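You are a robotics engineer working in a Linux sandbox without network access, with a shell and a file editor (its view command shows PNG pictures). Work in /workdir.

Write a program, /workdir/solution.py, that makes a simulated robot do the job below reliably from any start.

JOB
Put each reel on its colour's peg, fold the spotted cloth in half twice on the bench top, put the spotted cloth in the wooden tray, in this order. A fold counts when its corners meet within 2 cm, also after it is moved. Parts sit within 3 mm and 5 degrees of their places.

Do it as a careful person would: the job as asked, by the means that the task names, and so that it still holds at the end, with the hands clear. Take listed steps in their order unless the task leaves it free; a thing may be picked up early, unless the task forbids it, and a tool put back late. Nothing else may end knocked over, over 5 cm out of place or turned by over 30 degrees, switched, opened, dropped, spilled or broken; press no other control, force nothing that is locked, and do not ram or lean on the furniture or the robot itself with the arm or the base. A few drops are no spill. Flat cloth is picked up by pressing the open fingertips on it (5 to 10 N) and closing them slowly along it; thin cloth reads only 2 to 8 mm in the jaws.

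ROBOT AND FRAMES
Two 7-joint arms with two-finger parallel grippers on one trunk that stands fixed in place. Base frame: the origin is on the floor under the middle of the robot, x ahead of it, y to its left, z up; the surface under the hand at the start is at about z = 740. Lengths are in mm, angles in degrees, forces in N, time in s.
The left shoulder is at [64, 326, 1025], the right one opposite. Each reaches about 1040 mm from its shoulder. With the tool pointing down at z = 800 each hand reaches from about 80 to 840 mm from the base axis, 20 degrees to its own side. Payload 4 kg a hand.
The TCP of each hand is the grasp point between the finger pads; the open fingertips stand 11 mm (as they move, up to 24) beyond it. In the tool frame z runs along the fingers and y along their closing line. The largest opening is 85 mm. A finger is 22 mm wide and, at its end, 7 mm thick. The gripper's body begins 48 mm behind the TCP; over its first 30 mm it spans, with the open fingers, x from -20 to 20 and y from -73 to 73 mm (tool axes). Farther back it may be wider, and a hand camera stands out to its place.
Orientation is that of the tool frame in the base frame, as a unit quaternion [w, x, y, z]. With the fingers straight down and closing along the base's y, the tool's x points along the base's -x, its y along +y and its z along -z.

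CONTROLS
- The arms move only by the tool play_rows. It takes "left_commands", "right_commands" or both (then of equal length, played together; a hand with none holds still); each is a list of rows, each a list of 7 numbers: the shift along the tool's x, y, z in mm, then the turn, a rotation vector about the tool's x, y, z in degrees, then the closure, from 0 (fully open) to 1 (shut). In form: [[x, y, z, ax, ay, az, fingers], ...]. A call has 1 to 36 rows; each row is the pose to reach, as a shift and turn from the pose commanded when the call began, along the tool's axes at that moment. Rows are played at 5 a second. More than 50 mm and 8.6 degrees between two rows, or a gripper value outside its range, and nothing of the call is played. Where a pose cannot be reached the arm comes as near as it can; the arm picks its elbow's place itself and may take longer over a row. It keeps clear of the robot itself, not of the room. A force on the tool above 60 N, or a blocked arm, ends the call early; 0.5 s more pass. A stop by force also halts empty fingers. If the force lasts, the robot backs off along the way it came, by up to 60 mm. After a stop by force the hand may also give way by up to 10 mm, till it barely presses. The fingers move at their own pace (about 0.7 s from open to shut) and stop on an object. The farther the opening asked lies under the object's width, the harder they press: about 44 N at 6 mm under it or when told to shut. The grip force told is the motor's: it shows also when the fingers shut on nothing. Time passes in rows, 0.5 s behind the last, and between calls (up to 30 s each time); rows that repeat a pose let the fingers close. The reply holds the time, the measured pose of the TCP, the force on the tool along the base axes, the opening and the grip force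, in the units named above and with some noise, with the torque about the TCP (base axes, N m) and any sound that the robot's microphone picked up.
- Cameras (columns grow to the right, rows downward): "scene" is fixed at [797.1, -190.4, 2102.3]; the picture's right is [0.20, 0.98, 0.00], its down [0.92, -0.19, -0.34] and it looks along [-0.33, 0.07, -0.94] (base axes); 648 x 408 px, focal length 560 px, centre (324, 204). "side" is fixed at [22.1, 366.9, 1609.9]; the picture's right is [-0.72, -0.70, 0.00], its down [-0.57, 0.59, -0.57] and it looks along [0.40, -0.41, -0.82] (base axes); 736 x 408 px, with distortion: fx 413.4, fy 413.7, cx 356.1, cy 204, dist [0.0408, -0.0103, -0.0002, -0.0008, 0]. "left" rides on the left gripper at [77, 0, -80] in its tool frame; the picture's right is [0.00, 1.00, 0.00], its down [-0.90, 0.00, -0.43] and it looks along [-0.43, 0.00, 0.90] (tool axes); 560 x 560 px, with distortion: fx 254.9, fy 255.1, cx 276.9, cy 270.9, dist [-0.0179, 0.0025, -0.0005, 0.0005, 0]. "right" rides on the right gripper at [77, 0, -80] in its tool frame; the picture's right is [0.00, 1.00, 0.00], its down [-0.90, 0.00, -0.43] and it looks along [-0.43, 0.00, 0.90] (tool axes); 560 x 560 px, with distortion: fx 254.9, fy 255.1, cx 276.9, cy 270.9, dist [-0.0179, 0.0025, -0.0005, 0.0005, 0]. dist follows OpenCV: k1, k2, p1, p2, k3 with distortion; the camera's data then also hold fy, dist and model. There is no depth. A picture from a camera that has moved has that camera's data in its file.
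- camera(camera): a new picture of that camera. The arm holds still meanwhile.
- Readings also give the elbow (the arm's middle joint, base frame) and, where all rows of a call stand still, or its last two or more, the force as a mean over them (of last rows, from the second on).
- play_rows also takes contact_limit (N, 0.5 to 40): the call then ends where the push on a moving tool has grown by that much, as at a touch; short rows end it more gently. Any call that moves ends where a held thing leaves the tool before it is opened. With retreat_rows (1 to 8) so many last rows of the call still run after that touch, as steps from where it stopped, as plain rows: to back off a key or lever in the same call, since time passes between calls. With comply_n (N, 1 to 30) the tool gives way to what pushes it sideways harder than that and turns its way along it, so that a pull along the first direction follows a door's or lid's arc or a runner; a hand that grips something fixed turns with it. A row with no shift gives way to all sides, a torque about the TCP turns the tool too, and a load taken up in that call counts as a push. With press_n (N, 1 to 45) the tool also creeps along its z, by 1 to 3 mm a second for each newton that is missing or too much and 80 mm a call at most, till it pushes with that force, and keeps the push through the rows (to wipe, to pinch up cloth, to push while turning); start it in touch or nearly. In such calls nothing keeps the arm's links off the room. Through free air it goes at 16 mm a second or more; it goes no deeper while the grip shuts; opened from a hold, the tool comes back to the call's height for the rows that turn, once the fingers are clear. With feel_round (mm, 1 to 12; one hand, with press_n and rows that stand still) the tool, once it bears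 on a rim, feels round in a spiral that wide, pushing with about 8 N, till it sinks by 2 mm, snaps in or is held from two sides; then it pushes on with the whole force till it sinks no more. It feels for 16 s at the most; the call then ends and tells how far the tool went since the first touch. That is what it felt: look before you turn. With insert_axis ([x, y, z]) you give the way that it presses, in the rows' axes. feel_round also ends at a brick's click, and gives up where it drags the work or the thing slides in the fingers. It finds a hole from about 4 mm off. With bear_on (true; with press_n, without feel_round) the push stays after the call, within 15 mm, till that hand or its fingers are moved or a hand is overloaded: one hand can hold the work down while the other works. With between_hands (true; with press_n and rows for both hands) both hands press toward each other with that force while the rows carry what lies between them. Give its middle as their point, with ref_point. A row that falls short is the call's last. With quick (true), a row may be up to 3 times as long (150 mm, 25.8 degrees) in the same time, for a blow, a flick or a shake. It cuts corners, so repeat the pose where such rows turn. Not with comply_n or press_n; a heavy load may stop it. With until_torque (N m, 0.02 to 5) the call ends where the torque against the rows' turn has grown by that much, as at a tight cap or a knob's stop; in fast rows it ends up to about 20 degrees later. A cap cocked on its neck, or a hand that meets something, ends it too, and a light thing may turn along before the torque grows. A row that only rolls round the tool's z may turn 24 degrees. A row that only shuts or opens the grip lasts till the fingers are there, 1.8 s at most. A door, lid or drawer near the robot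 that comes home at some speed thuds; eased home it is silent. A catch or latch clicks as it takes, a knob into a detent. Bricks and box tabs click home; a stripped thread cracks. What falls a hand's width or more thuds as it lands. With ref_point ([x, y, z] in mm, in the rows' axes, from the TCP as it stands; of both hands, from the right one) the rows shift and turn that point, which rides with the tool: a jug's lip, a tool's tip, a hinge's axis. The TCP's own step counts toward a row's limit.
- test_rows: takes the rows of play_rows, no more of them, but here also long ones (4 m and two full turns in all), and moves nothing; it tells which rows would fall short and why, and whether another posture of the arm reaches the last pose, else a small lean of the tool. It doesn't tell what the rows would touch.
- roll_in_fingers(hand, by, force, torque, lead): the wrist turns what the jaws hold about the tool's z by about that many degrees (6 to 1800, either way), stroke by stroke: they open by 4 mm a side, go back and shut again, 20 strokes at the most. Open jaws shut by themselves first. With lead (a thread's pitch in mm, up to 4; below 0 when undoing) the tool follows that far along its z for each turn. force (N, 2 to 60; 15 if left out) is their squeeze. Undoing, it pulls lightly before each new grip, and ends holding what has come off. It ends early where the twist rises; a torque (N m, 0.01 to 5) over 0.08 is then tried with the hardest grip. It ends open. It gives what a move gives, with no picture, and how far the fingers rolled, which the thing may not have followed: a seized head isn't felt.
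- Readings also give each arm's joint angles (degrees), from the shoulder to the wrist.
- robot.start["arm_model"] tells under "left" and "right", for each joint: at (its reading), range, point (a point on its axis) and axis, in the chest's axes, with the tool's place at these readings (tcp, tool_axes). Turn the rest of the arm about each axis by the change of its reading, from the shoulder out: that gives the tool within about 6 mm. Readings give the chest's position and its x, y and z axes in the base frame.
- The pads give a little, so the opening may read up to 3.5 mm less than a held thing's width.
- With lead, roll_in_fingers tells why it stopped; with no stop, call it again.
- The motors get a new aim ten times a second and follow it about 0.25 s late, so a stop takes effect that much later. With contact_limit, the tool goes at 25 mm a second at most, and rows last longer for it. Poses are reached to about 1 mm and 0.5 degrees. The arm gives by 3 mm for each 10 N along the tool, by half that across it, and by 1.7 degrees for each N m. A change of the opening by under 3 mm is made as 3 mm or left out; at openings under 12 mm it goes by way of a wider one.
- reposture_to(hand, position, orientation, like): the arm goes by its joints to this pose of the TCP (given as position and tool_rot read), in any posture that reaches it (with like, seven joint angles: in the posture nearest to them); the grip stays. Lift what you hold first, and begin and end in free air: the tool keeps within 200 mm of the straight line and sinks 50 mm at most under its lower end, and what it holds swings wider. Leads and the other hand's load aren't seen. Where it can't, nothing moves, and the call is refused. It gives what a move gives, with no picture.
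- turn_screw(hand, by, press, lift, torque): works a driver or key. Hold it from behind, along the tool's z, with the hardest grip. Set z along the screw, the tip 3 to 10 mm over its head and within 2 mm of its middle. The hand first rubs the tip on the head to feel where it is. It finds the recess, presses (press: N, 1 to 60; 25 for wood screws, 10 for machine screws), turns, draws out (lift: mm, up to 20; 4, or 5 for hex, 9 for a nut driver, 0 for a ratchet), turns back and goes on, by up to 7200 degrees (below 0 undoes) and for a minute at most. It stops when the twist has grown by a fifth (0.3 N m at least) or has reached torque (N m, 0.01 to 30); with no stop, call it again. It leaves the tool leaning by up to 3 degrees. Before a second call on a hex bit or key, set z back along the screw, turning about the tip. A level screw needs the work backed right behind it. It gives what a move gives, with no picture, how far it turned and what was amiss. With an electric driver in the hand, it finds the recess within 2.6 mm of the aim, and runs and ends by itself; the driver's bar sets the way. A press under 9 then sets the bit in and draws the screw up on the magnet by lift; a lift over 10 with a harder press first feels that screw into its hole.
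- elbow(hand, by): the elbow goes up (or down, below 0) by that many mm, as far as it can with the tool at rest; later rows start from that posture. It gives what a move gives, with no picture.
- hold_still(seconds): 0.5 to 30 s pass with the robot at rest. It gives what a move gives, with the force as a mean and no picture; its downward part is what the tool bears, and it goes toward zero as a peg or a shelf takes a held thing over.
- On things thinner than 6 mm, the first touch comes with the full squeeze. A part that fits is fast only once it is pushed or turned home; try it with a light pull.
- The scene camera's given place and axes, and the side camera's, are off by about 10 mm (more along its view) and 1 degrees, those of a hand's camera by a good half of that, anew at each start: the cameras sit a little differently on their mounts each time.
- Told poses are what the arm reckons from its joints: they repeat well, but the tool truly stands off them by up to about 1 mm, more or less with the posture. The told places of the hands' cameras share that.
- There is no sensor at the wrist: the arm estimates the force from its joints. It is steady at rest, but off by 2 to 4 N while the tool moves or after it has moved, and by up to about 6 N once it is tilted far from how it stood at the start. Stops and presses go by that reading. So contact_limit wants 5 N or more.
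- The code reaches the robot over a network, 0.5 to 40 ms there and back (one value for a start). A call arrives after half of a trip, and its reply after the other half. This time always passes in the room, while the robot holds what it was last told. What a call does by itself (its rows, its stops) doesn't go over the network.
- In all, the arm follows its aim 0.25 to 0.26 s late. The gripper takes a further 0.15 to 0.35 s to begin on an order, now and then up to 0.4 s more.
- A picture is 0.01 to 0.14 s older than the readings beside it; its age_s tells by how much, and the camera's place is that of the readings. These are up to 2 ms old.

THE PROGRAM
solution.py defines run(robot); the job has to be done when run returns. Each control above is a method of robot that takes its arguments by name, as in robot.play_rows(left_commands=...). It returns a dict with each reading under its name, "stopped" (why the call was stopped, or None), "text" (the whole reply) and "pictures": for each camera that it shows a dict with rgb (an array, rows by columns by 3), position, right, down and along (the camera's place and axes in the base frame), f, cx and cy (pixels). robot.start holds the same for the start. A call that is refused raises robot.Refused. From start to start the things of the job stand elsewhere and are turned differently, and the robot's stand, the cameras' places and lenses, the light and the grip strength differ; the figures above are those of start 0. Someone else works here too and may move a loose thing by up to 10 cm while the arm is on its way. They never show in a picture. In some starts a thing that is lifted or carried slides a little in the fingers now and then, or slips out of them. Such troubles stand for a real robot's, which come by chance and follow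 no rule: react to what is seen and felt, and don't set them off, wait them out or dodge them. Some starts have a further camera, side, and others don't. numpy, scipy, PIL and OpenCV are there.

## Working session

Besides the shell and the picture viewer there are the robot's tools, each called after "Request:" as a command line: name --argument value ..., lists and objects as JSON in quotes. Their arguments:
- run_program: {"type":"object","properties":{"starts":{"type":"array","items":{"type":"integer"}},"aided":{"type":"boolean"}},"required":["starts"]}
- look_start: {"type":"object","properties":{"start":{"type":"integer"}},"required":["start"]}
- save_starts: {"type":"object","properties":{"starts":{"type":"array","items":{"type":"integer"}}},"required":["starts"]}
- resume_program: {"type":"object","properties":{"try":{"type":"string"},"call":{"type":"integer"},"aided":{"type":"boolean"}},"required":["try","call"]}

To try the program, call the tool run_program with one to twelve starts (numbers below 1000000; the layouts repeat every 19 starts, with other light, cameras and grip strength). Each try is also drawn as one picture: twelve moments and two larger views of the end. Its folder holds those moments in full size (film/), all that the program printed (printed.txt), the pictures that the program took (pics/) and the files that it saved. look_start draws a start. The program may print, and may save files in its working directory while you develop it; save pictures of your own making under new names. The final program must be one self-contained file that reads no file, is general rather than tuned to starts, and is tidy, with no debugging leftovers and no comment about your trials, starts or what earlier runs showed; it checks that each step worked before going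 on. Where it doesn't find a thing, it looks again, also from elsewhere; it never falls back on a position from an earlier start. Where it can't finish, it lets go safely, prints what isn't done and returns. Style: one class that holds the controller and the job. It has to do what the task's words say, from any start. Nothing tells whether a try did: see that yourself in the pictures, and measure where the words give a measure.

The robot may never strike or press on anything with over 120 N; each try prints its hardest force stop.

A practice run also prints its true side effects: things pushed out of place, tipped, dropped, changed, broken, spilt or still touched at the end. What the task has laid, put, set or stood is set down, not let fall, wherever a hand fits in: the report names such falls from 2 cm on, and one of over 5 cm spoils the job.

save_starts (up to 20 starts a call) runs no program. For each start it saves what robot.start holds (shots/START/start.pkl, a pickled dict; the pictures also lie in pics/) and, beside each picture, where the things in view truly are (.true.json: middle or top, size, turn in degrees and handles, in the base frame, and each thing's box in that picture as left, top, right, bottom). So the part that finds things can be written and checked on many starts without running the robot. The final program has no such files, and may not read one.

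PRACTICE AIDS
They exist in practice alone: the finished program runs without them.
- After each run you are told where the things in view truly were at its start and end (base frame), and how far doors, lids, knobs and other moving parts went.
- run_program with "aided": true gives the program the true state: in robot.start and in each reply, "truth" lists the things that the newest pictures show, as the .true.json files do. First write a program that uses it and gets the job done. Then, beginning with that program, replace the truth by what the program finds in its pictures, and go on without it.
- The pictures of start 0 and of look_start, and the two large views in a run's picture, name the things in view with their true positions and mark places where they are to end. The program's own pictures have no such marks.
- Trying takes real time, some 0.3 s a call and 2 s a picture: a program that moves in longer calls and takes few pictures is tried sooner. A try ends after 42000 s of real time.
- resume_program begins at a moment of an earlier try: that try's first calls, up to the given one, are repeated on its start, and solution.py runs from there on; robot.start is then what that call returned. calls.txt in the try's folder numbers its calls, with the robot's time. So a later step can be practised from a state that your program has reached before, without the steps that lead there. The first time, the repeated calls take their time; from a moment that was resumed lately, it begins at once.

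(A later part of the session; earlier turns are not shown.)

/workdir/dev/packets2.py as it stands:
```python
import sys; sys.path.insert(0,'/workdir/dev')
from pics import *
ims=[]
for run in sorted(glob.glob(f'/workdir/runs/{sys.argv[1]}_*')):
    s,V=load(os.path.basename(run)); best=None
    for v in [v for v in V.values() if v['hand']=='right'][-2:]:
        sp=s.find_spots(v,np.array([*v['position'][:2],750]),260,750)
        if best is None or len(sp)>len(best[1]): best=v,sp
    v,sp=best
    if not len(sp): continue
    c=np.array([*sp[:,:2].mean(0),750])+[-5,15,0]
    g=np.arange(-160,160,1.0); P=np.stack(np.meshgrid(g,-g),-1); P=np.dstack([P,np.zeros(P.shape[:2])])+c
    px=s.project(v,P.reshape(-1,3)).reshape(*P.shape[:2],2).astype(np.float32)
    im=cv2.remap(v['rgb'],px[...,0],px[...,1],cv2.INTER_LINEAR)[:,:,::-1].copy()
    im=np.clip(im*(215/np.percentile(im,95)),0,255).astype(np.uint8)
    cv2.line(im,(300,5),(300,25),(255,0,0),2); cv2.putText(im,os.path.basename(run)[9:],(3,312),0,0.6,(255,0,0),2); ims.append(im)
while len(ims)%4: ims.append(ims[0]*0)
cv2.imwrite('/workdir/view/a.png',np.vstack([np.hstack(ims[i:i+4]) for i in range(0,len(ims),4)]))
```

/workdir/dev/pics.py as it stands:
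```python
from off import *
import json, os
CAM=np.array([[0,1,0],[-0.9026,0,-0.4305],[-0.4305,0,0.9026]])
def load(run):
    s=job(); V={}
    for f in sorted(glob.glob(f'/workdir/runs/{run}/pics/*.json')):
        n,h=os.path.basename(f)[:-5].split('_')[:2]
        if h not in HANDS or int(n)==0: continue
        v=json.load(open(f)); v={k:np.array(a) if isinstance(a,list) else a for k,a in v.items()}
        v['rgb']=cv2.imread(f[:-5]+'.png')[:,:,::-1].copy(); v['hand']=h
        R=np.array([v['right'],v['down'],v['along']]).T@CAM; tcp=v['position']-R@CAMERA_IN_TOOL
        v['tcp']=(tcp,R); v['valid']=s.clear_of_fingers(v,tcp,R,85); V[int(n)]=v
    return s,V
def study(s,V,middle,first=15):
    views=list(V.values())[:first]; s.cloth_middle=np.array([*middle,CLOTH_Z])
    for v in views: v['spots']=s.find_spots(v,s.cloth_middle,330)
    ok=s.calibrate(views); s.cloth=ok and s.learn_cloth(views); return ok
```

Request:
run_program --starts '[209,210,211,212,213,214,215,216,217,218,219,220]'

```text
start 209: the program ran to its end; ended at 480 s after 333 calls; force stops 0; side effects: none; picture: runs/132_start209/film.png
truly, at the start (base frame, mm): red waxed thread reel middle [431.0, 271.0, 769.0], turned -25.0 degrees; yellow waxed thread reel middle [553.0, 245.0, 769.0], turned -90.0 degrees; blue waxed thread reel middle [354.0, 322.0, 754.0], turned 174.0 degrees; green waxed thread reel middle [299.0, 238.0, 769.0], turned -101.0 degrees; black waxed thread reel middle [426.0, 216.0, 769.0], turned -104.0 degrees; spotted cloth middle [501.0, -94.0, 741.0], its own corners [[370.0, 112.0, 741.0], [327.0, -248.0, 741.0], [624.0, -292.0, 741.0], [667.0, 68.0, 742.0]], 100% lying open; bench top top [635.0, -155.0, 740.0], turned -90.0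 degrees; sewing tray top [391.0, -423.0, 745.0], turned -95.0 degrees; reel stand middle [435.0, 160.0, 771.0], turned -90.0 degrees; reel board middle [435.0, 200.0, 747.0], turned -90.0 degrees; wooden tray middle [391.0, -423.0, 752.0], turned -95.0 degrees
truly, at the end (base frame, mm): red waxed thread reel middle [338.0, 160.0, 783.0], turned -24.0 degrees; yellow waxed thread reel middle [388.0, 160.0, 783.0], turned -90.0 degrees; blue waxed thread reel middle [436.0, 160.0, 783.0], turned 125.0 degrees; green waxed thread reel middle [485.0, 159.0, 783.0], turned -101.0 degrees; black waxed thread reel middle [534.0, 159.0, 783.0], turned -34.0 degrees; spotted cloth middle [384.0, -428.0, 749.0], its own corners [[310.0, -334.0, 749.0], [312.0, -348.0, 753.0], [313.0, -344.0, 746.0], [317.0, -343.0, 747.0]], 27% lying open; bench top top [635.0, -155.0, 740.0], turned -90.0 degrees; sewing tray top [391.0, -423.0, 745.0], turned -95.0 degrees; wooden tray middle [391.0, -423.0, 752.0], turned -95.0 degrees; reel stand middle [436.0, 160.0, 771.0], turned -90.0 degrees; reel board middle [436.0, 200.0, 747.0], turned -90.0 degrees; teal t-shirt middle [629.0, -646.0, 772.0], its own corners (two of the hem, then the upper outer ends) [[541.0, -654.0, 742.0], [614.0, -641.0, 741.0], [674.0, -744.0, 741.0], [570.0, -570.0, 741.0]], the middle of its top edge [716.0, -669.0, 742.0], 21% lying open
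Done.

start 210: the program ran to its end; ended at 535 s after 384 calls; force stops 0; side effects: none; picture: runs/132_start210/film.png
truly, at the start (base frame, mm): red waxed thread reel middle [313.0, 4.0, 754.0], turned -89.0 degrees; yellow waxed thread reel middle [478.0, 118.0, 769.0], turned -160.0 degrees; blue waxed thread reel middle [329.0, 127.0, 760.0], turned -171.0 degrees; green waxed thread reel middle [423.0, 154.0, 764.0], turned 129.0 degrees; black waxed thread reel middle [534.0, 74.0, 769.0], turned -113.0 degrees; spotted cloth middle [568.0, -244.0, 741.0], its own corners [[479.0, -20.0, 757.0], [368.0, -361.0, 741.0], [650.0, -462.0, 741.0], [761.0, -118.0, 742.0]], 100% lying open; bench top top [685.0, -305.0, 740.0], turned -90.0 degrees; sewing tray top [491.0, -572.0, 745.0], turned -90.0 degrees; reel board middle [485.0, 50.0, 747.0], turned -90.0 degrees; reel stand middle [485.0, 10.0, 771.0], turned -90.0 degrees; wooden tray middle [491.0, -572.0, 752.0], turned -90.0 degrees
truly, at the end (base frame, mm): red waxed thread reel middle [388.0, 9.0, 783.0], turned -15.0 degrees; yellow waxed thread reel middle [438.0, 10.0, 783.0], turned -160.0 degrees; blue waxed thread reel middle [486.0, 10.0, 783.0], turned -170.0 degrees; green waxed thread reel middle [535.0, 10.0, 783.0], turned -114.0 degrees; black waxed thread reel middle [584.0, 10.0, 783.0], turned -74.0 degrees; spotted cloth middle [490.0, -577.0, 749.0], its own corners [[401.0, -496.0, 749.0], [406.0, -511.0, 753.0], [404.0, -506.0, 746.0], [408.0, -507.0, 748.0]], 27% lying open; bench top top [685.0, -305.0, 740.0], turned -90.0 degrees; sewing tray top [491.0, -572.0, 745.0], turned -90.0 degrees; wooden tray middle [491.0, -572.0, 752.0],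 turned -90.0 degrees; reel stand middle [487.0, 10.0, 771.0], turned -90.0 degrees; reel board middle [487.0, 50.0, 747.0], turned -90.0 degrees; teal t-shirt middle [679.0, -796.0, 772.0], its own corners (two of the hem, then the upper outer ends) [[592.0, -803.0, 742.0], [664.0, -791.0, 741.0], [725.0, -894.0, 741.0], [620.0, -720.0, 741.0]], the middle of its top edge [766.0, -819.0, 742.0], 21% lying open
Trying again: the green reel slipped out of the fingers.
Done.

start 211: the program ran to its end; ended at 463 s after 325 calls; force stops 0; side effects: none; picture: runs/132_start211/film.png
truly, at the start (base frame, mm): red waxed thread reel middle [485.0, 145.0, 769.0], turned -90.0 degrees; yellow waxed thread reel middle [603.0, 145.0, 769.0], turned -90.0 degrees; blue waxed thread reel middle [363.0, 168.0, 769.0], turned 84.0 degrees; green waxed thread reel middle [375.0, 111.0, 769.0], turned -101.0 degrees; black waxed thread reel middle [437.0, 156.0, 769.0], turned -53.0 degrees; spotted cloth middle [536.0, -180.0, 741.0], its own corners [[422.0, 33.0, 756.0], [350.0, -319.0, 741.0], [641.0, -385.0, 741.0], [714.0, -32.0, 742.0]], 100% lying open; bench top top [685.0, -255.0, 740.0], turned -90.0 degrees; sewing tray top [494.0, -509.0, 745.0], turned -94.0 degrees; reel stand middle [485.0, 60.0, 771.0], turned -90.0 degrees; reel board middle [485.0, 100.0, 747.0], turned -90.0 degrees; wooden tray middle [494.0, -509.0, 752.0], turned -94.0 degrees
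truly, at the end (base frame, mm): red waxed thread reel middle [387.0, 60.0, 783.0], turned -96.0 degrees; yellow waxed thread reel middle [436.0, 59.0, 783.0], turned -90.0 degrees; blue waxed thread reel middle [485.0, 60.0, 783.0], turned 80.0 degrees; green waxed thread reel middle [535.0, 59.0, 783.0], turned -31.0 degrees; black waxed thread reel middle [583.0, 59.0, 783.0], turned -132.0 degrees; spotted cloth middle [492.0, -506.0, 749.0], its own corners [[408.0, -419.0, 749.0], [414.0, -436.0, 753.0], [410.0, -433.0, 746.0], [414.0, -431.0, 748.0]], 27% lying open; bench top top [685.0, -255.0, 740.0], turned -90.0 degrees; sewing tray top [494.0, -509.0, 745.0], turned -94.0 degrees; wooden tray middle [494.0, -509.0, 752.0], turned -94.0 degrees; reel stand middle [485.0, 60.0, 771.0], turned -90.0 degrees; reel board middle [485.0, 100.0, 747.0], turned -90.0 degrees; teal t-shirt middle [679.0, -746.0, 772.0], its own corners (two of the hem, then the upper outer ends) [[592.0, -753.0, 742.0], [664.0, -741.0, 741.0], [724.0, -844.0, 741.0], [620.0, -670.0, 741.0]], the middle of its top edge [766.0, -769.0, 742.0], 21% lying open
Trying again: the black reel slipped out of the fingers.
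Done.

start 212: the program ran to its end; ended at 518 s after 362 calls; force stops 0; side effects: none; picture: runs/132_start212/film.png
truly, at the start (base frame, mm): red waxed thread reel middle [385.0, 145.0, 769.0], turned -90.0 degrees; yellow waxed thread reel middle [543.0, 56.0, 760.0], turned -76.0 degrees; blue waxed thread reel middle [217.0, 138.0, 754.0], turned -93.0 degrees; green waxed thread reel middle [313.0, 200.0, 760.0], turned -44.0 degrees; black waxed thread reel middle [444.0, 145.0, 769.0], turned -90.0 degrees; spotted cloth middle [462.0, -204.0, 741.0], its own corners [[321.0, -5.0, 741.0], [295.0, -366.0, 741.0], [594.0, -396.0, 741.0], [620.0, -35.0, 742.0]], 100% lying open; bench top top [585.0, -255.0, 740.0], turned -90.0 degrees; sewing tray top [383.0, -514.0, 745.0], turned -85.0 degrees; reel board middle [385.0, 100.0, 747.0], turned -90.0 degrees; reel stand middle [385.0, 60.0, 771.0], turned -90.0 degrees; wooden tray middle [383.0, -514.0, 752.0], turned -85.0 degrees
truly, at the end (base frame, mm): red waxed thread reel middle [286.0, 60.0, 783.0], turned -90.0 degrees; yellow waxed thread reel middle [335.0, 59.0, 783.0], turned -75.0 degrees; blue waxed thread reel middle [385.0, 60.0, 783.0], turned 6.0 degrees; green waxed thread reel middle [434.0, 60.0, 783.0], turned -45.0 degrees; black waxed thread reel middle [483.0, 60.0, 783.0], turned -66.0 degrees; spotted cloth middle [382.0, -524.0, 749.0], its own corners [[290.0, -446.0, 749.0], [293.0, -459.0, 752.0], [297.0, -457.0, 746.0], [301.0, -456.0, 748.0]], 28% lying open; bench top top [585.0, -255.0, 740.0], turned -90.0 degrees; sewing tray top [383.0, -514.0, 745.0], turned -85.0 degrees; wooden tray middle [383.0, -514.0, 752.0], turned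 -85.0 degrees; reel stand middle [385.0, 60.0, 771.0], turned -90.0 degrees; reel board middle [384.0, 99.0, 747.0], turned -90.0 degrees; teal t-shirt middle [579.0, -746.0, 772.0], its own corners (two of the hem, then the upper outer ends) [[491.0, -754.0, 742.0], [564.0, -741.0, 741.0], [624.0, -844.0, 741.0], [520.0, -670.0, 741.0]], the middle of its top edge [666.0, -769.0, 742.0], 21% lying open
Done.

start 213: the program ran to its end; ended at 592 s after 408 calls; force stops 0; side effects: none; picture: runs/132_start213/film.png
truly, at the start (base frame, mm): red waxed thread reel middle [382.0, 173.0, 769.0], turned 170.0 degrees; yellow waxed thread reel middle [562.0, 138.0, 754.0], turned 92.0 degrees; blue waxed thread reel middle [313.0, 222.0, 754.0], turned 1.0 degrees; green waxed thread reel middle [332.0, 139.0, 769.0], turned 77.0 degrees; black waxed thread reel middle [225.0, 161.0, 760.0], turned 166.0 degrees; spotted cloth middle [420.0, -163.0, 741.0], its own corners [[348.0, 64.0, 750.0], [211.0, -265.0, 741.0], [486.0, -387.0, 741.0], [620.0, -51.0, 742.0]], 100% lying open; bench top top [585.0, -255.0, 740.0], turned -90.0 degrees; sewing tray top [352.0, -515.0, 745.0], turned -89.0 degrees; reel stand middle [385.0, 57.0, 775.0], turned -89.0 degrees; reel board middle [385.0, 100.0, 747.0], turned -90.0 degrees
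truly, at the end (base frame, mm): red waxed thread reel middle [286.0, 71.0, 783.0], turned 174.0 degrees; yellow waxed thread reel middle [336.0, 73.0, 783.0], turned 48.0 degrees; blue waxed thread reel middle [385.0, 74.0, 783.0], turned 87.0 degrees; green waxed thread reel middle [434.0, 76.0, 783.0], turned 80.0 degrees; black waxed thread reel middle [483.0, 78.0, 783.0], turned 168.0 degrees; spotted cloth middle [348.0, -529.0, 750.0], its own corners [[262.0, -449.0, 748.0], [265.0, -462.0, 753.0], [263.0, -458.0, 746.0], [268.0, -455.0, 747.0]], 26% lying open; bench top top [585.0, -255.0, 740.0], turned -90.0 degrees; sewing tray top [352.0, -515.0, 745.0], turned -89.0 degrees; wooden tray middle [352.0, -515.0, 752.0], turned -89.0 degrees; reel stand middle [385.0, 74.0, 771.0], turned -88.0 degrees; reel board middle [383.0, 114.0, 747.0], turned -88.0 degrees; teal t-shirt middle [579.0, -746.0, 772.0], its own corners (two of the hem, then the upper outer ends) [[492.0, -753.0, 742.0], [564.0, -741.0, 741.0], [624.0, -844.0, 741.0], [520.0, -670.0, 741.0]], the middle of its top edge [666.0, -769.0, 742.0], 21% lying open
Done.

start 214: the program ran to its end; ended at 500 s after 350 calls; force stops 0; side effects: none; picture: runs/132_start214/film.png
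truly, at the start (base frame, mm): red waxed thread reel middle [266.0, 134.0, 769.0], turned -95.0 degrees; yellow waxed thread reel middle [543.0, 94.0, 760.0], turned 155.0 degrees; blue waxed thread reel middle [252.0, 218.0, 755.0], turned -180.0 degrees; green waxed thread reel middle [361.0, 220.0, 754.0], turned -11.0 degrees; black waxed thread reel middle [444.0, 145.0, 769.0], turned -90.0 degrees; spotted cloth middle [450.0, -199.0, 741.0], its own corners [[318.0, 7.0, 741.0], [276.0, -354.0, 741.0], [573.0, -397.0, 741.0], [615.0, -37.0, 742.0]], 100% lying open; bench top top [585.0, -255.0, 740.0], turned -90.0 degrees; sewing tray top [329.0, -539.0, 745.0], turned -91.0 degrees; reel board middle [385.0, 100.0, 747.0], turned -90.0 degrees; reel stand middle [385.0, 60.0, 771.0], turned -90.0 degrees; wooden tray middle [329.0, -539.0, 752.0], turned -91.0 degrees
truly, at the end (base frame, mm): red waxed thread reel middle [286.0, 60.0, 783.0], turned -96.0 degrees; yellow waxed thread reel middle [336.0, 60.0, 783.0], turned 156.0 degrees; blue waxed thread reel middle [384.0, 60.0, 783.0], turned 173.0 degrees; green waxed thread reel middle [433.0, 59.0, 783.0], turned 36.0 degrees; black waxed thread reel middle [483.0, 60.0, 783.0], turned -91.0 degrees; spotted cloth middle [329.0, -549.0, 749.0], its own corners [[253.0, -458.0, 749.0], [254.0, -472.0, 752.0], [252.0, -468.0, 746.0], [258.0, -467.0, 748.0]], 28% lying open; bench top top [585.0, -255.0, 740.0], turned -90.0 degrees; sewing tray top [329.0, -539.0, 745.0], turned -91.0 degrees; wooden tray middle [329.0, -539.0, 752.0], turned -91.0 degrees; reel stand middle [385.0, 60.0, 771.0], turned -90.0 degrees; reel board middle [385.0, 100.0, 747.0], turned -90.0 degrees; teal t-shirt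 middle [579.0, -746.0, 772.0], its own corners (two of the hem, then the upper outer ends) [[492.0, -753.0, 742.0], [564.0, -741.0, 741.0], [624.0, -844.0, 741.0], [520.0, -670.0, 741.0]], the middle of its top edge [666.0, -769.0, 742.0], 21% lying open
Done.

start 215: the program ran to its end; ended at 470 s after 340 calls; force stops 0; side effects: none; picture: runs/132_start215/film.png
truly, at the start (base frame, mm): red waxed thread reel middle [439.0, 184.0, 769.0], turned -25.0 degrees; yellow waxed thread reel middle [553.0, 145.0, 769.0], turned -90.0 degrees; blue waxed thread reel middle [304.0, 109.0, 769.0], turned 94.0 degrees; green waxed thread reel middle [272.0, 217.0, 754.0], turned 14.0 degrees; black waxed thread reel middle [412.0, 125.0, 769.0], turned 111.0 degrees; spotted cloth middle [511.0, -200.0, 741.0], its own corners [[408.0, 19.0, 752.0], [318.0, -330.0, 741.0], [607.0, -412.0, 741.0], [696.0, -61.0, 742.0]], 100% lying open; bench top top [635.0, -255.0, 740.0], turned -90.0 degrees; sewing tray top [445.0, -515.0, 745.0], turned -90.0 degrees; reel board middle [435.0, 100.0, 747.0], turned -90.0 degrees; reel stand middle [435.0, 60.0, 771.0], turned -90.0 degrees
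truly, at the end (base frame, mm): red waxed thread reel middle [336.0, 61.0, 783.0], turned -25.0 degrees; yellow waxed thread reel middle [386.0, 61.0, 783.0], turned -90.0 degrees; blue waxed thread reel middle [435.0, 61.0, 783.0], turned 124.0 degrees; green waxed thread reel middle [484.0, 61.0, 783.0], turned -5.0 degrees; black waxed thread reel middle [533.0, 61.0, 783.0], turned 140.0 degrees; spotted cloth middle [445.0, -519.0, 749.0], its own corners [[366.0, -430.0, 749.0], [369.0, -442.0, 752.0], [367.0, -440.0, 746.0], [373.0, -439.0, 748.0]], 27% lying open; bench top top [635.0, -255.0, 740.0], turned -90.0 degrees; sewing tray top [445.0, -515.0, 745.0], turned -90.0 degrees; wooden tray middle [445.0, -515.0, 752.0], turned -90.0 degrees; reel stand middle [435.0, 61.0, 771.0], turned -90.0 degrees; reel board middle [434.0, 100.0, 747.0], turned -90.0 degrees; teal t-shirt middle [629.0, -746.0, 772.0], its own corners (two of the hem, then the upper outer ends) [[542.0, -753.0, 742.0], [614.0, -741.0, 741.0], [674.0, -844.0, 741.0], [570.0, -670.0, 741.0]], the middle of its top edge [716.0, -769.0, 742.0], 21% lying open
Done.

start 216: the program ran to its end; ended at 512 s after 371 calls; force stops 0; side effects: none; picture: runs/132_start216/film.png
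truly, at the start (base frame, mm): red waxed thread reel middle [440.0, 265.0, 754.0], turned -6.0 degrees; yellow waxed thread reel middle [528.0, 189.0, 769.0], turned -165.0 degrees; blue waxed thread reel middle [279.0, 239.0, 760.0], turned 156.0 degrees; green waxed thread reel middle [380.0, 263.0, 754.0], turned 176.0 degrees; black waxed thread reel middle [426.0, 162.0, 769.0], turned 82.0 degrees; spotted cloth middle [489.0, -204.0, 744.0], its own corners [[398.0, 21.0, 741.0], [292.0, -326.0, 742.0], [571.0, -411.0, 746.0], [681.0, -77.0, 742.0]], 100% lying open; bench top top [635.0, -205.0, 740.0], turned -90.0 degrees; sewing tray top [470.0, -455.0, 745.0], turned -87.0 degrees; reel board middle [435.0, 150.0, 747.0], turned -90.0 degrees; reel stand middle [435.0, 110.0, 771.0], turned -90.0 degrees; wooden tray middle [470.0, -455.0, 752.0], turned -87.0 degrees
truly, at the end (base frame, mm): red waxed thread reel middle [334.0, 110.0, 783.0], turned -55.0 degrees; yellow waxed thread reel middle [384.0, 109.0, 783.0], turned -165.0 degrees; blue waxed thread reel middle [433.0, 110.0, 783.0], turned 157.0 degrees; green waxed thread reel middle [481.0, 110.0, 783.0], turned 125.0 degrees; black waxed thread reel middle [531.0, 109.0, 783.0], turned 163.0 degrees; spotted cloth middle [472.0, -457.0, 749.0], its own corners [[387.0, -372.0, 749.0], [391.0, -384.0, 752.0], [391.0, -382.0, 746.0], [397.0, -381.0, 748.0]], 27% lying open; bench top top [635.0, -205.0, 740.0], turned -90.0 degrees; sewing tray top [470.0, -455.0, 745.0], turned -87.0 degrees; wooden tray middle [470.0, -455.0, 752.0], turned -87.0 degrees; reel stand middle [433.0, 110.0, 771.0], turned -90.0 degrees; reel board middle [433.0, 150.0, 747.0], turned -90.0 degrees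; teal t-shirt middle [629.0, -696.0, 772.0], its own corners (two of the hem, then the upper outer ends) [[542.0, -703.0, 742.0], [614.0, -691.0, 741.0], [674.0, -794.0, 741.0], [570.0, -620.0, 741.0]], the middle of its top edge [716.0, -719.0, 742.0], 21% lying open
Done.

start 217: the program ran to its end; ended at 506 s after 352 calls; force stops 0; side effects: none; picture: runs/132_start217/film.png
truly, at the start (base frame, mm): red waxed thread reel middle [442.0, 280.0, 769.0], turned 138.0 degrees; yellow waxed thread reel middle [602.0, 228.0, 754.0], turned -92.0 degrees; blue waxed thread reel middle [254.0, 270.0, 754.0], turned 96.0 degrees; green waxed thread reel middle [343.0, 266.0, 769.0], turned -67.0 degrees; black waxed thread reel middle [520.0, 238.0, 769.0], turned -38.0 degrees; spotted cloth middle [524.0, -117.0, 741.0], its own corners [[456.0, 114.0, 748.0], [314.0, -216.0, 742.0], [590.0, -321.0, 772.0], [728.0, -9.0, 742.0]], 100% lying open; bench top top [635.0, -155.0, 740.0], turned -90.0 degrees; sewing tray top [437.0, -403.0, 745.0], turned -102.0 degrees; reel stand middle [435.0, 160.0, 771.0], turned -90.0 degrees; reel board middle [435.0, 200.0, 747.0], turned -90.0 degrees; wooden tray middle [437.0, -403.0, 752.0], turned -102.0 degrees
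truly, at the end (base frame, mm): red waxed thread reel middle [337.0, 161.0, 783.0], turned 138.0 degrees; yellow waxed thread reel middle [387.0, 161.0, 783.0], turned -75.0 degrees; blue waxed thread reel middle [436.0, 161.0, 783.0], turned -174.0 degrees; green waxed thread reel middle [485.0, 161.0, 783.0], turned -67.0 degrees; black waxed thread reel middle [534.0, 161.0, 783.0], turned -38.0 degrees; spotted cloth middle [432.0, -408.0, 749.0], its own corners [[369.0, -308.0, 749.0], [370.0, -320.0, 752.0], [370.0, -315.0, 746.0], [375.0, -317.0, 748.0]], 27% lying open; bench top top [635.0, -155.0, 740.0], turned -90.0 degrees; sewing tray top [437.0, -403.0, 745.0], turned -102.0 degrees; wooden tray middle [437.0, -403.0, 752.0], turned -102.0 degrees; reel stand middle [435.0, 161.0, 771.0], turned -90.0 degrees; reel board middle [435.0, 200.0, 747.0], turned -90.0 degrees; teal t-shirt middle [629.0, -646.0, 772.0], its own corners (two of the hem, then the upper outer ends) [[542.0, -653.0, 742.0], [614.0, -641.0, 741.0], [674.0, -744.0, 741.0], [570.0, -570.0, 741.0]], the middle of its top edge [716.0, -669.0, 742.0], 21% lying open
Done.

start 218: the program ran to its end; ended at 456 s after 333 calls; force stops 0; side effects: none; picture: runs/132_start218/film.png
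truly, at the start (base frame, mm): red waxed thread reel middle [490.0, 263.0, 769.0], turned 51.0 degrees; yellow waxed thread reel middle [606.0, 226.0, 769.0], turned -14.0 degrees; blue waxed thread reel middle [352.0, 268.0, 769.0], turned 127.0 degrees; green waxed thread reel middle [426.0, 245.0, 769.0], turned -90.0 degrees; black waxed thread reel middle [544.0, 245.0, 769.0], turned -90.0 degrees; spotted cloth middle [543.0, -103.0, 742.0], its own corners [[418.0, 106.0, 741.0], [366.0, -253.0, 741.0], [648.0, -301.0, 753.0], [713.0, 54.0, 742.0]], 100% lying open; bench top top [685.0, -155.0, 740.0], turned -90.0 degrees; sewing tray top [520.0, -401.0, 745.0], turned -80.0 degrees; reel board middle [485.0, 200.0, 747.0], turned -90.0 degrees; reel stand middle [485.0, 160.0, 771.0], turned -90.0 degrees
truly, at the end (base frame, mm): red waxed thread reel middle [387.0, 159.0, 783.0], turned 50.0 degrees; yellow waxed thread reel middle [436.0, 159.0, 783.0], turned -4.0 degrees; blue waxed thread reel middle [485.0, 159.0, 783.0], turned 132.0 degrees; green waxed thread reel middle [534.0, 159.0, 783.0], turned -75.0 degrees; black waxed thread reel middle [583.0, 159.0, 783.0], turned -90.0 degrees; spotted cloth middle [524.0, -406.0, 749.0], its own corners [[424.0, -341.0, 749.0], [430.0, -352.0, 752.0], [430.0, -351.0, 746.0], [435.0, -348.0, 748.0]], 27% lying open; bench top top [685.0, -155.0, 740.0], turned -90.0 degrees; sewing tray top [520.0, -401.0, 745.0], turned -80.0 degrees; wooden tray middle [520.0, -401.0, 752.0], turned -80.0 degrees; reel stand middle [485.0, 159.0, 771.0], turned -90.0 degrees; reel board middle [485.0, 200.0, 747.0], turned -90.0 degrees; teal t-shirt middle [679.0, -646.0, 772.0], its own corners (two of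 the hem, then the upper outer ends) [[591.0, -654.0, 742.0], [664.0, -641.0, 741.0], [724.0, -744.0, 741.0], [620.0, -570.0, 741.0]], the middle of its top edge [766.0, -669.0, 742.0], 21% lying open
Trying again: the green reel slipped out of the fingers.
Done.

start 219: the program ran to its end; ended at 601 s after 393 calls; force stops 0; side effects: none; picture: runs/132_start219/film.png
truly, at the start (base frame, mm): red waxed thread reel middle [391.0, 276.0, 754.0], turned -5.0 degrees; yellow waxed thread reel middle [325.0, 230.0, 769.0], turned -177.0 degrees; blue waxed thread reel middle [235.0, 246.0, 760.0], turned 47.0 degrees; green waxed thread reel middle [544.0, 140.0, 760.0], turned -27.0 degrees; black waxed thread reel middle [471.0, 189.0, 769.0], turned -109.0 degrees; spotted cloth middle [441.0, -107.0, 741.0], its own corners [[332.0, 105.0, 754.0], [253.0, -240.0, 741.0], [543.0, -316.0, 741.0], [621.0, 38.0, 742.0]], 100% lying open; bench top top [585.0, -205.0, 740.0], turned -90.0 degrees; sewing tray top [332.0, -463.0, 745.0], turned -89.0 degrees; reel stand middle [384.0, 134.0, 769.0], turned 91.0 degrees; reel board middle [385.0, 150.0, 747.0], turned -90.0 degrees
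truly, at the end (base frame, mm): red waxed thread reel middle [293.0, 109.0, 783.0], turned 6.0 degrees; yellow waxed thread reel middle [342.0, 109.0, 783.0], turned -178.0 degrees; blue waxed thread reel middle [391.0, 109.0, 783.0], turned 49.0 degrees; green waxed thread reel middle [440.0, 108.0, 783.0], turned -24.0 degrees; black waxed thread reel middle [489.0, 108.0, 783.0], turned -110.0 degrees; spotted cloth middle [335.0, -470.0, 749.0], its own corners [[253.0, -385.0, 749.0], [255.0, -397.0, 752.0], [260.0, -390.0, 746.0], [265.0, -390.0, 748.0]], 27% lying open; bench top top [585.0, -205.0, 740.0], turned -90.0 degrees; sewing tray top [332.0, -463.0, 745.0], turned -89.0 degrees; wooden tray middle [332.0, -463.0, 752.0], turned -89.0 degrees; reel stand middle [391.0, 108.0, 771.0], turned -90.0 degrees; reel board middle [390.0, 149.0, 747.0], turned -90.0 degrees; teal t-shirt middle [579.0, -696.0, 772.0], its own corners (two of the hem, then the upper outer ends) [[491.0, -704.0, 742.0], [564.0, -691.0, 741.0], [624.0, -794.0, 741.0], [520.0, -620.0, 741.0]], the middle of its top edge [666.0, -719.0, 742.0], 21% lying open
Done.

start 220: the program ran to its end; ended at 783 s after 617 calls; force stops 0; side effects: none; picture: runs/132_start220/film.png
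truly, at the start (base frame, mm): red waxed thread reel middle [594.0, 208.0, 760.0], turned -68.0 degrees; yellow waxed thread reel middle [595.0, 116.0, 760.0], turned -104.0 degrees; blue waxed thread reel middle [256.0, 176.0, 754.0], turned -81.0 degrees; green waxed thread reel middle [276.0, 131.0, 760.0], turned -98.0 degrees; black waxed thread reel middle [451.0, 188.0, 769.0], turned -44.0 degrees; spotted cloth middle [455.0, -145.0, 741.0], its own corners [[301.0, 44.0, 741.0], [300.0, -319.0, 741.0], [600.0, -327.0, 741.0], [601.0, 35.0, 742.0]], 100% lying open; bench top top [635.0, -205.0, 740.0], turned -90.0 degrees; sewing tray top [405.0, -511.0, 745.0], turned -89.0 degrees; reel stand middle [435.0, 110.0, 771.0], turned -90.0 degrees; reel board middle [435.0, 150.0, 747.0], turned -90.0 degrees; wooden tray middle [405.0, -511.0, 752.0], turned -89.0 degrees
truly, at the end (base frame, mm): red waxed thread reel middle [340.0, 107.0, 783.0], turned -73.0 degrees; yellow waxed thread reel middle [389.0, 108.0, 783.0], turned -104.0 degrees; blue waxed thread reel middle [437.0, 108.0, 783.0], turned -4.0 degrees; green waxed thread reel middle [487.0, 109.0, 783.0], turned -56.0 degrees; black waxed thread reel middle [535.0, 110.0, 783.0], turned -44.0 degrees; spotted cloth middle [404.0, -514.0, 749.0], its own corners [[320.0, -429.0, 749.0], [323.0, -443.0, 752.0], [322.0, -438.0, 746.0], [329.0, -438.0, 748.0]], 27% lying open; bench top top [635.0, -205.0, 740.0], turned -90.0 degrees; sewing tray top [405.0, -511.0, 745.0], turned -89.0 degrees; wooden tray middle [405.0, -511.0, 752.0], turned -89.0 degrees; reel stand middle [438.0, 108.0, 771.0], turned -89.0 degrees; reel board middle [437.0, 148.0, 747.0], turned -89.0 degrees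; teal t-shirt middle [629.0, -696.0, 772.0], its own corners (two of the hem, then the upper outer ends) [[542.0, -703.0, 742.0], [614.0, -691.0, 741.0], [674.0, -794.0, 741.0], [570.0, -620.0, 741.0]], the middle of its top edge [716.0, -719.0, 742.0], 21% lying open
Trying again: the blue reel does not go onto its peg.
Trying again: no room for the hand.
Trying again: no room for the hand.
Trying again: the blue reel slipped out of the fingers.
Trying again: no room for the hand.
Trying again: no room for the hand.
Trying again: the red reel is not where it was seen.
Done.
```

```bash
cd /workdir && python3 dev/packets2.py 132 2>&1 | tail -15
```

```text
(no output)
```

View /workdir/view/a.png

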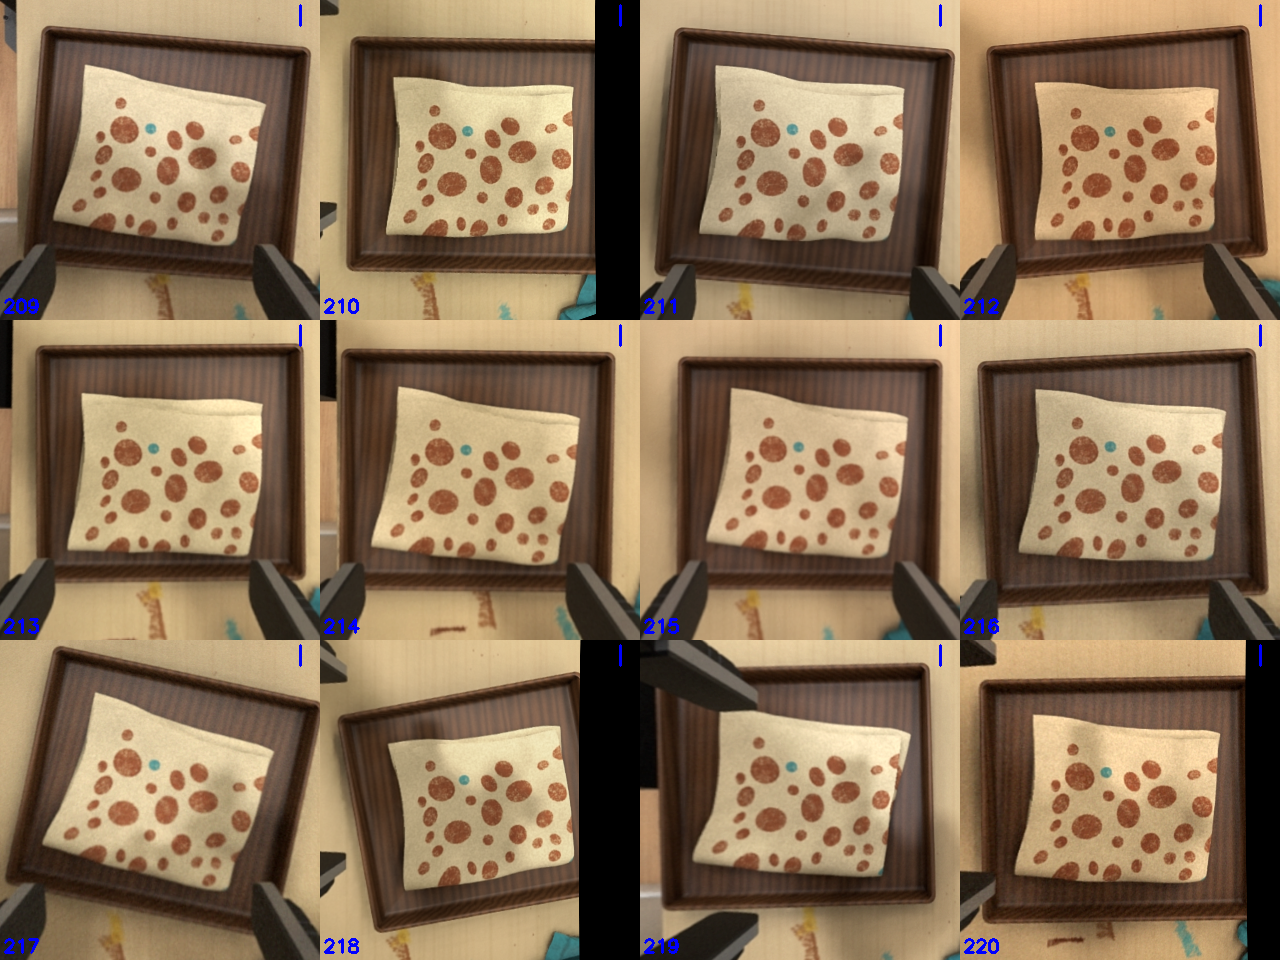

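View /workdir/runs/132_start220/film.png

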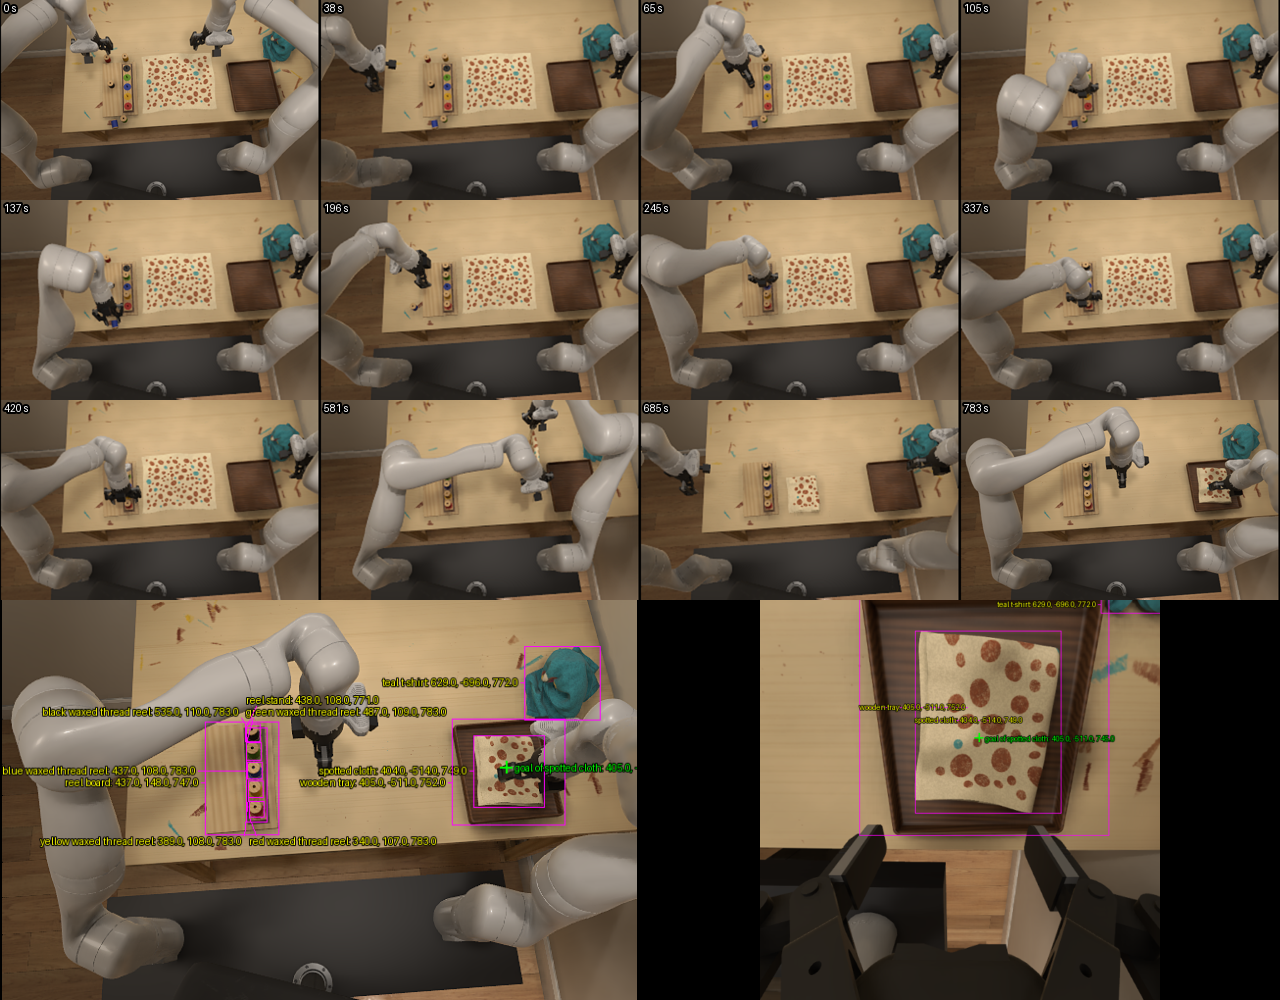

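```bash
cd /workdir && cat dev/sheet.py; grep camera runs/132_start220/calls.txt | awk '{printf "%s:%s ", $1, $2}'; echo; ls runs/132_start220/pics | grep png | tr '\n' ' '
```

```text
import sys,cv2,numpy as np,glob
run=sys.argv[1]; ims=[]
for n in sys.argv[2:]:
    f=glob.glob(f'/workdir/runs/{run}/pics/{int(n):03d}_*.png')[0]; im=cv2.resize(cv2.imread(f),(400,400)); cv2.putText(im,n,(5,20),0,0.7,(0,255,255),2); ims.append(im)
while len(ims)%4: ims.append(ims[0]*0)
cv2.imwrite('/workdir/view/a.png',np.vstack([np.hstack(ims[i:i+4]) for i in range(0,len(ims),4)]))
9:14.1 12:16.8 15:18.8 18:21.3 21:23.5 24:26.1 27:28.6 30:31.4 36:41.0 39:43.0 42:45.6 45:47.7 48:50.2 51:52.8 54:55.4 57:60.2 60:64.8 63:67.5 66:71.0 69:74.5 72:77.3 75:80.8 78:84.3 82:92.8 98:114.9 112:135.2 126:157.9 140:176.4 152:196.3 155:199.8 158:203.3 162:208.3 272:323.5 275:327.0 278:330.6 282:336.6 286:340.9 289:344.4 292:348.0 295:350.4 298:354.0 301:357.5 305:363.5 308:367.4 311:370.9 314:374.4 317:376.7 320:380.2 323:383.8 327:389.9 335:400.2 338:403.8 341:407.3 345:412.8 348:416.4 351:419.9 354:423.4 357:425.5 360:429.1 363:432.6 367:436.9 380:456.4 383:460.2 386:463.7 389:467.3 392:469.4 395:473.0 398:476.5 402:482.0 446:529.8 449:533.4 452:536.9 455:540.4 458:542.3 461:545.8 464:549.3 473:557.8 476:561.4 478:565.6 479:565.7 499:602.4 502:606.7 511:627.1 523:644.4 526:647.9 532:653.0 535:656.5 538:660.0 541:663.5 543:667.7 560:699.2 563:702.8 566:706.5 569:710.0 574:720.2 583:731.5 586:735.1 608:773.8 611:777.4 614:779.6 617:783.1 
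000_left.png 000_right.png 000_scene.png 000_side.png 011_right.png 014_right.png 018_right.png 021_right.png 024_right.png 028_right.png 031_right.png 035_right.png 042_left.png 046_left.png 049_left.png 052_left.png 056_left.png 059_left.png 063_left.png 066_left.png 070_left.png 073_left.png 077_left.png 080_left.png 084_left.png 087_left.png 091_left.png 096_left.png 115_left.png 131_left.png 148_left.png 164_left.png 178_left.png 181_left.png 184_left.png 189_left.png 307_left.png 310_left.png 313_left.png 317_left.png 322_left.png 325_left.png 328_left.png 331_left.png 334_left.png 338_left.png 342_left.png 345_left.png 348_left.png 351_left.png 355_left.png 358_left.png 361_left.png 365_left.png 374_left.png 377_left.png 380_left.png 384_left.png 387_left.png 391_left.png 394_left.png 397_left.png 400_left.png 403_left.png 407_left.png 421_left.png 424_left.png 427_left.png 431_left.png 434_left.png 437_left.png 440_left.png 444_left.png 490_left.png 493_left.png 496_left.png 499_left.png 502_left.png 505_left.png 509_left.png 518_right.png 521_right.png 523_left.png 524_right.png 545_right.png 548_right.png 558_right.png 570_right.png 574_right.png 580_right.png 583_right.png 586_right.png 589_right.png 591_right.png 609_right.png 612_right.png 615_right.png 618_right.png 623_left.png 633_right.png 636_right.png 659_right.png 662_right.png 665_right.png 668_right.png 
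```

```bash
cd /workdir && python3 dev/sheet.py 132_start220 178 184 189 307 313 317 322 345 365 374 384 397 407 421 431 444; sed -n 162,185p runs/132_start220/calls.txt | tr '\n' ';'; echo; sed -n 255,290p runs/132_start220/calls.txt | tr '\n' ';'
```

```text
162 208.3 s camera;163 209.5 s play_rows;164 211.7 s play_rows;165 213.1 s play_rows;166 213.1 s test_rows;167 216.3 s play_rows;168 217.2 s play_rows;169 220.8 s play_rows;170 221.5 s play_rows;171 222.4 s play_rows;172 223.7 s play_rows;173 224.4 s play_rows;174 225.3 s play_rows;175 226.7 s play_rows;176 227.4 s play_rows;177 228.3 s play_rows;178 229.6 s play_rows;179 230.3 s play_rows;180 231.2 s play_rows;181 232.4 s play_rows;182 233.1 s play_rows;183 234.1 s play_rows;184 235.5 s play_rows;185 236.2 s play_rows;
255 304.5 s play_rows;256 305.9 s play_rows;257 306.6 s play_rows;258 307.6 s play_rows;259 308.8 s play_rows;260 309.5 s play_rows;261 310.4 s play_rows;262 311.6 s play_rows;263 312.3 s play_rows;264 312.4 s test_rows;265 315.6 s play_rows;266 316.7 s play_rows;267 318.0 s play_rows;268 319.3 s play_rows;269 320.0 s play_rows;270 320.0 s test_rows;271 323.5 s play_rows;272 323.5 s camera;273 323.5 s test_rows;274 327.0 s play_rows;275 327.0 s camera;276 327.1 s test_rows;277 330.6 s play_rows;278 330.6 s camera;279 332.2 s test_rows;280 335.5 s play_rows;281 336.6 s play_rows;282 336.6 s camera;283 337.4 s play_rows;284 337.4 s test_rows;285 340.9 s play_rows;286 340.9 s camera;287 340.9 s test_rows;288 344.4 s play_rows;289 344.4 s camera;290 344.5 s test_rows;
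```

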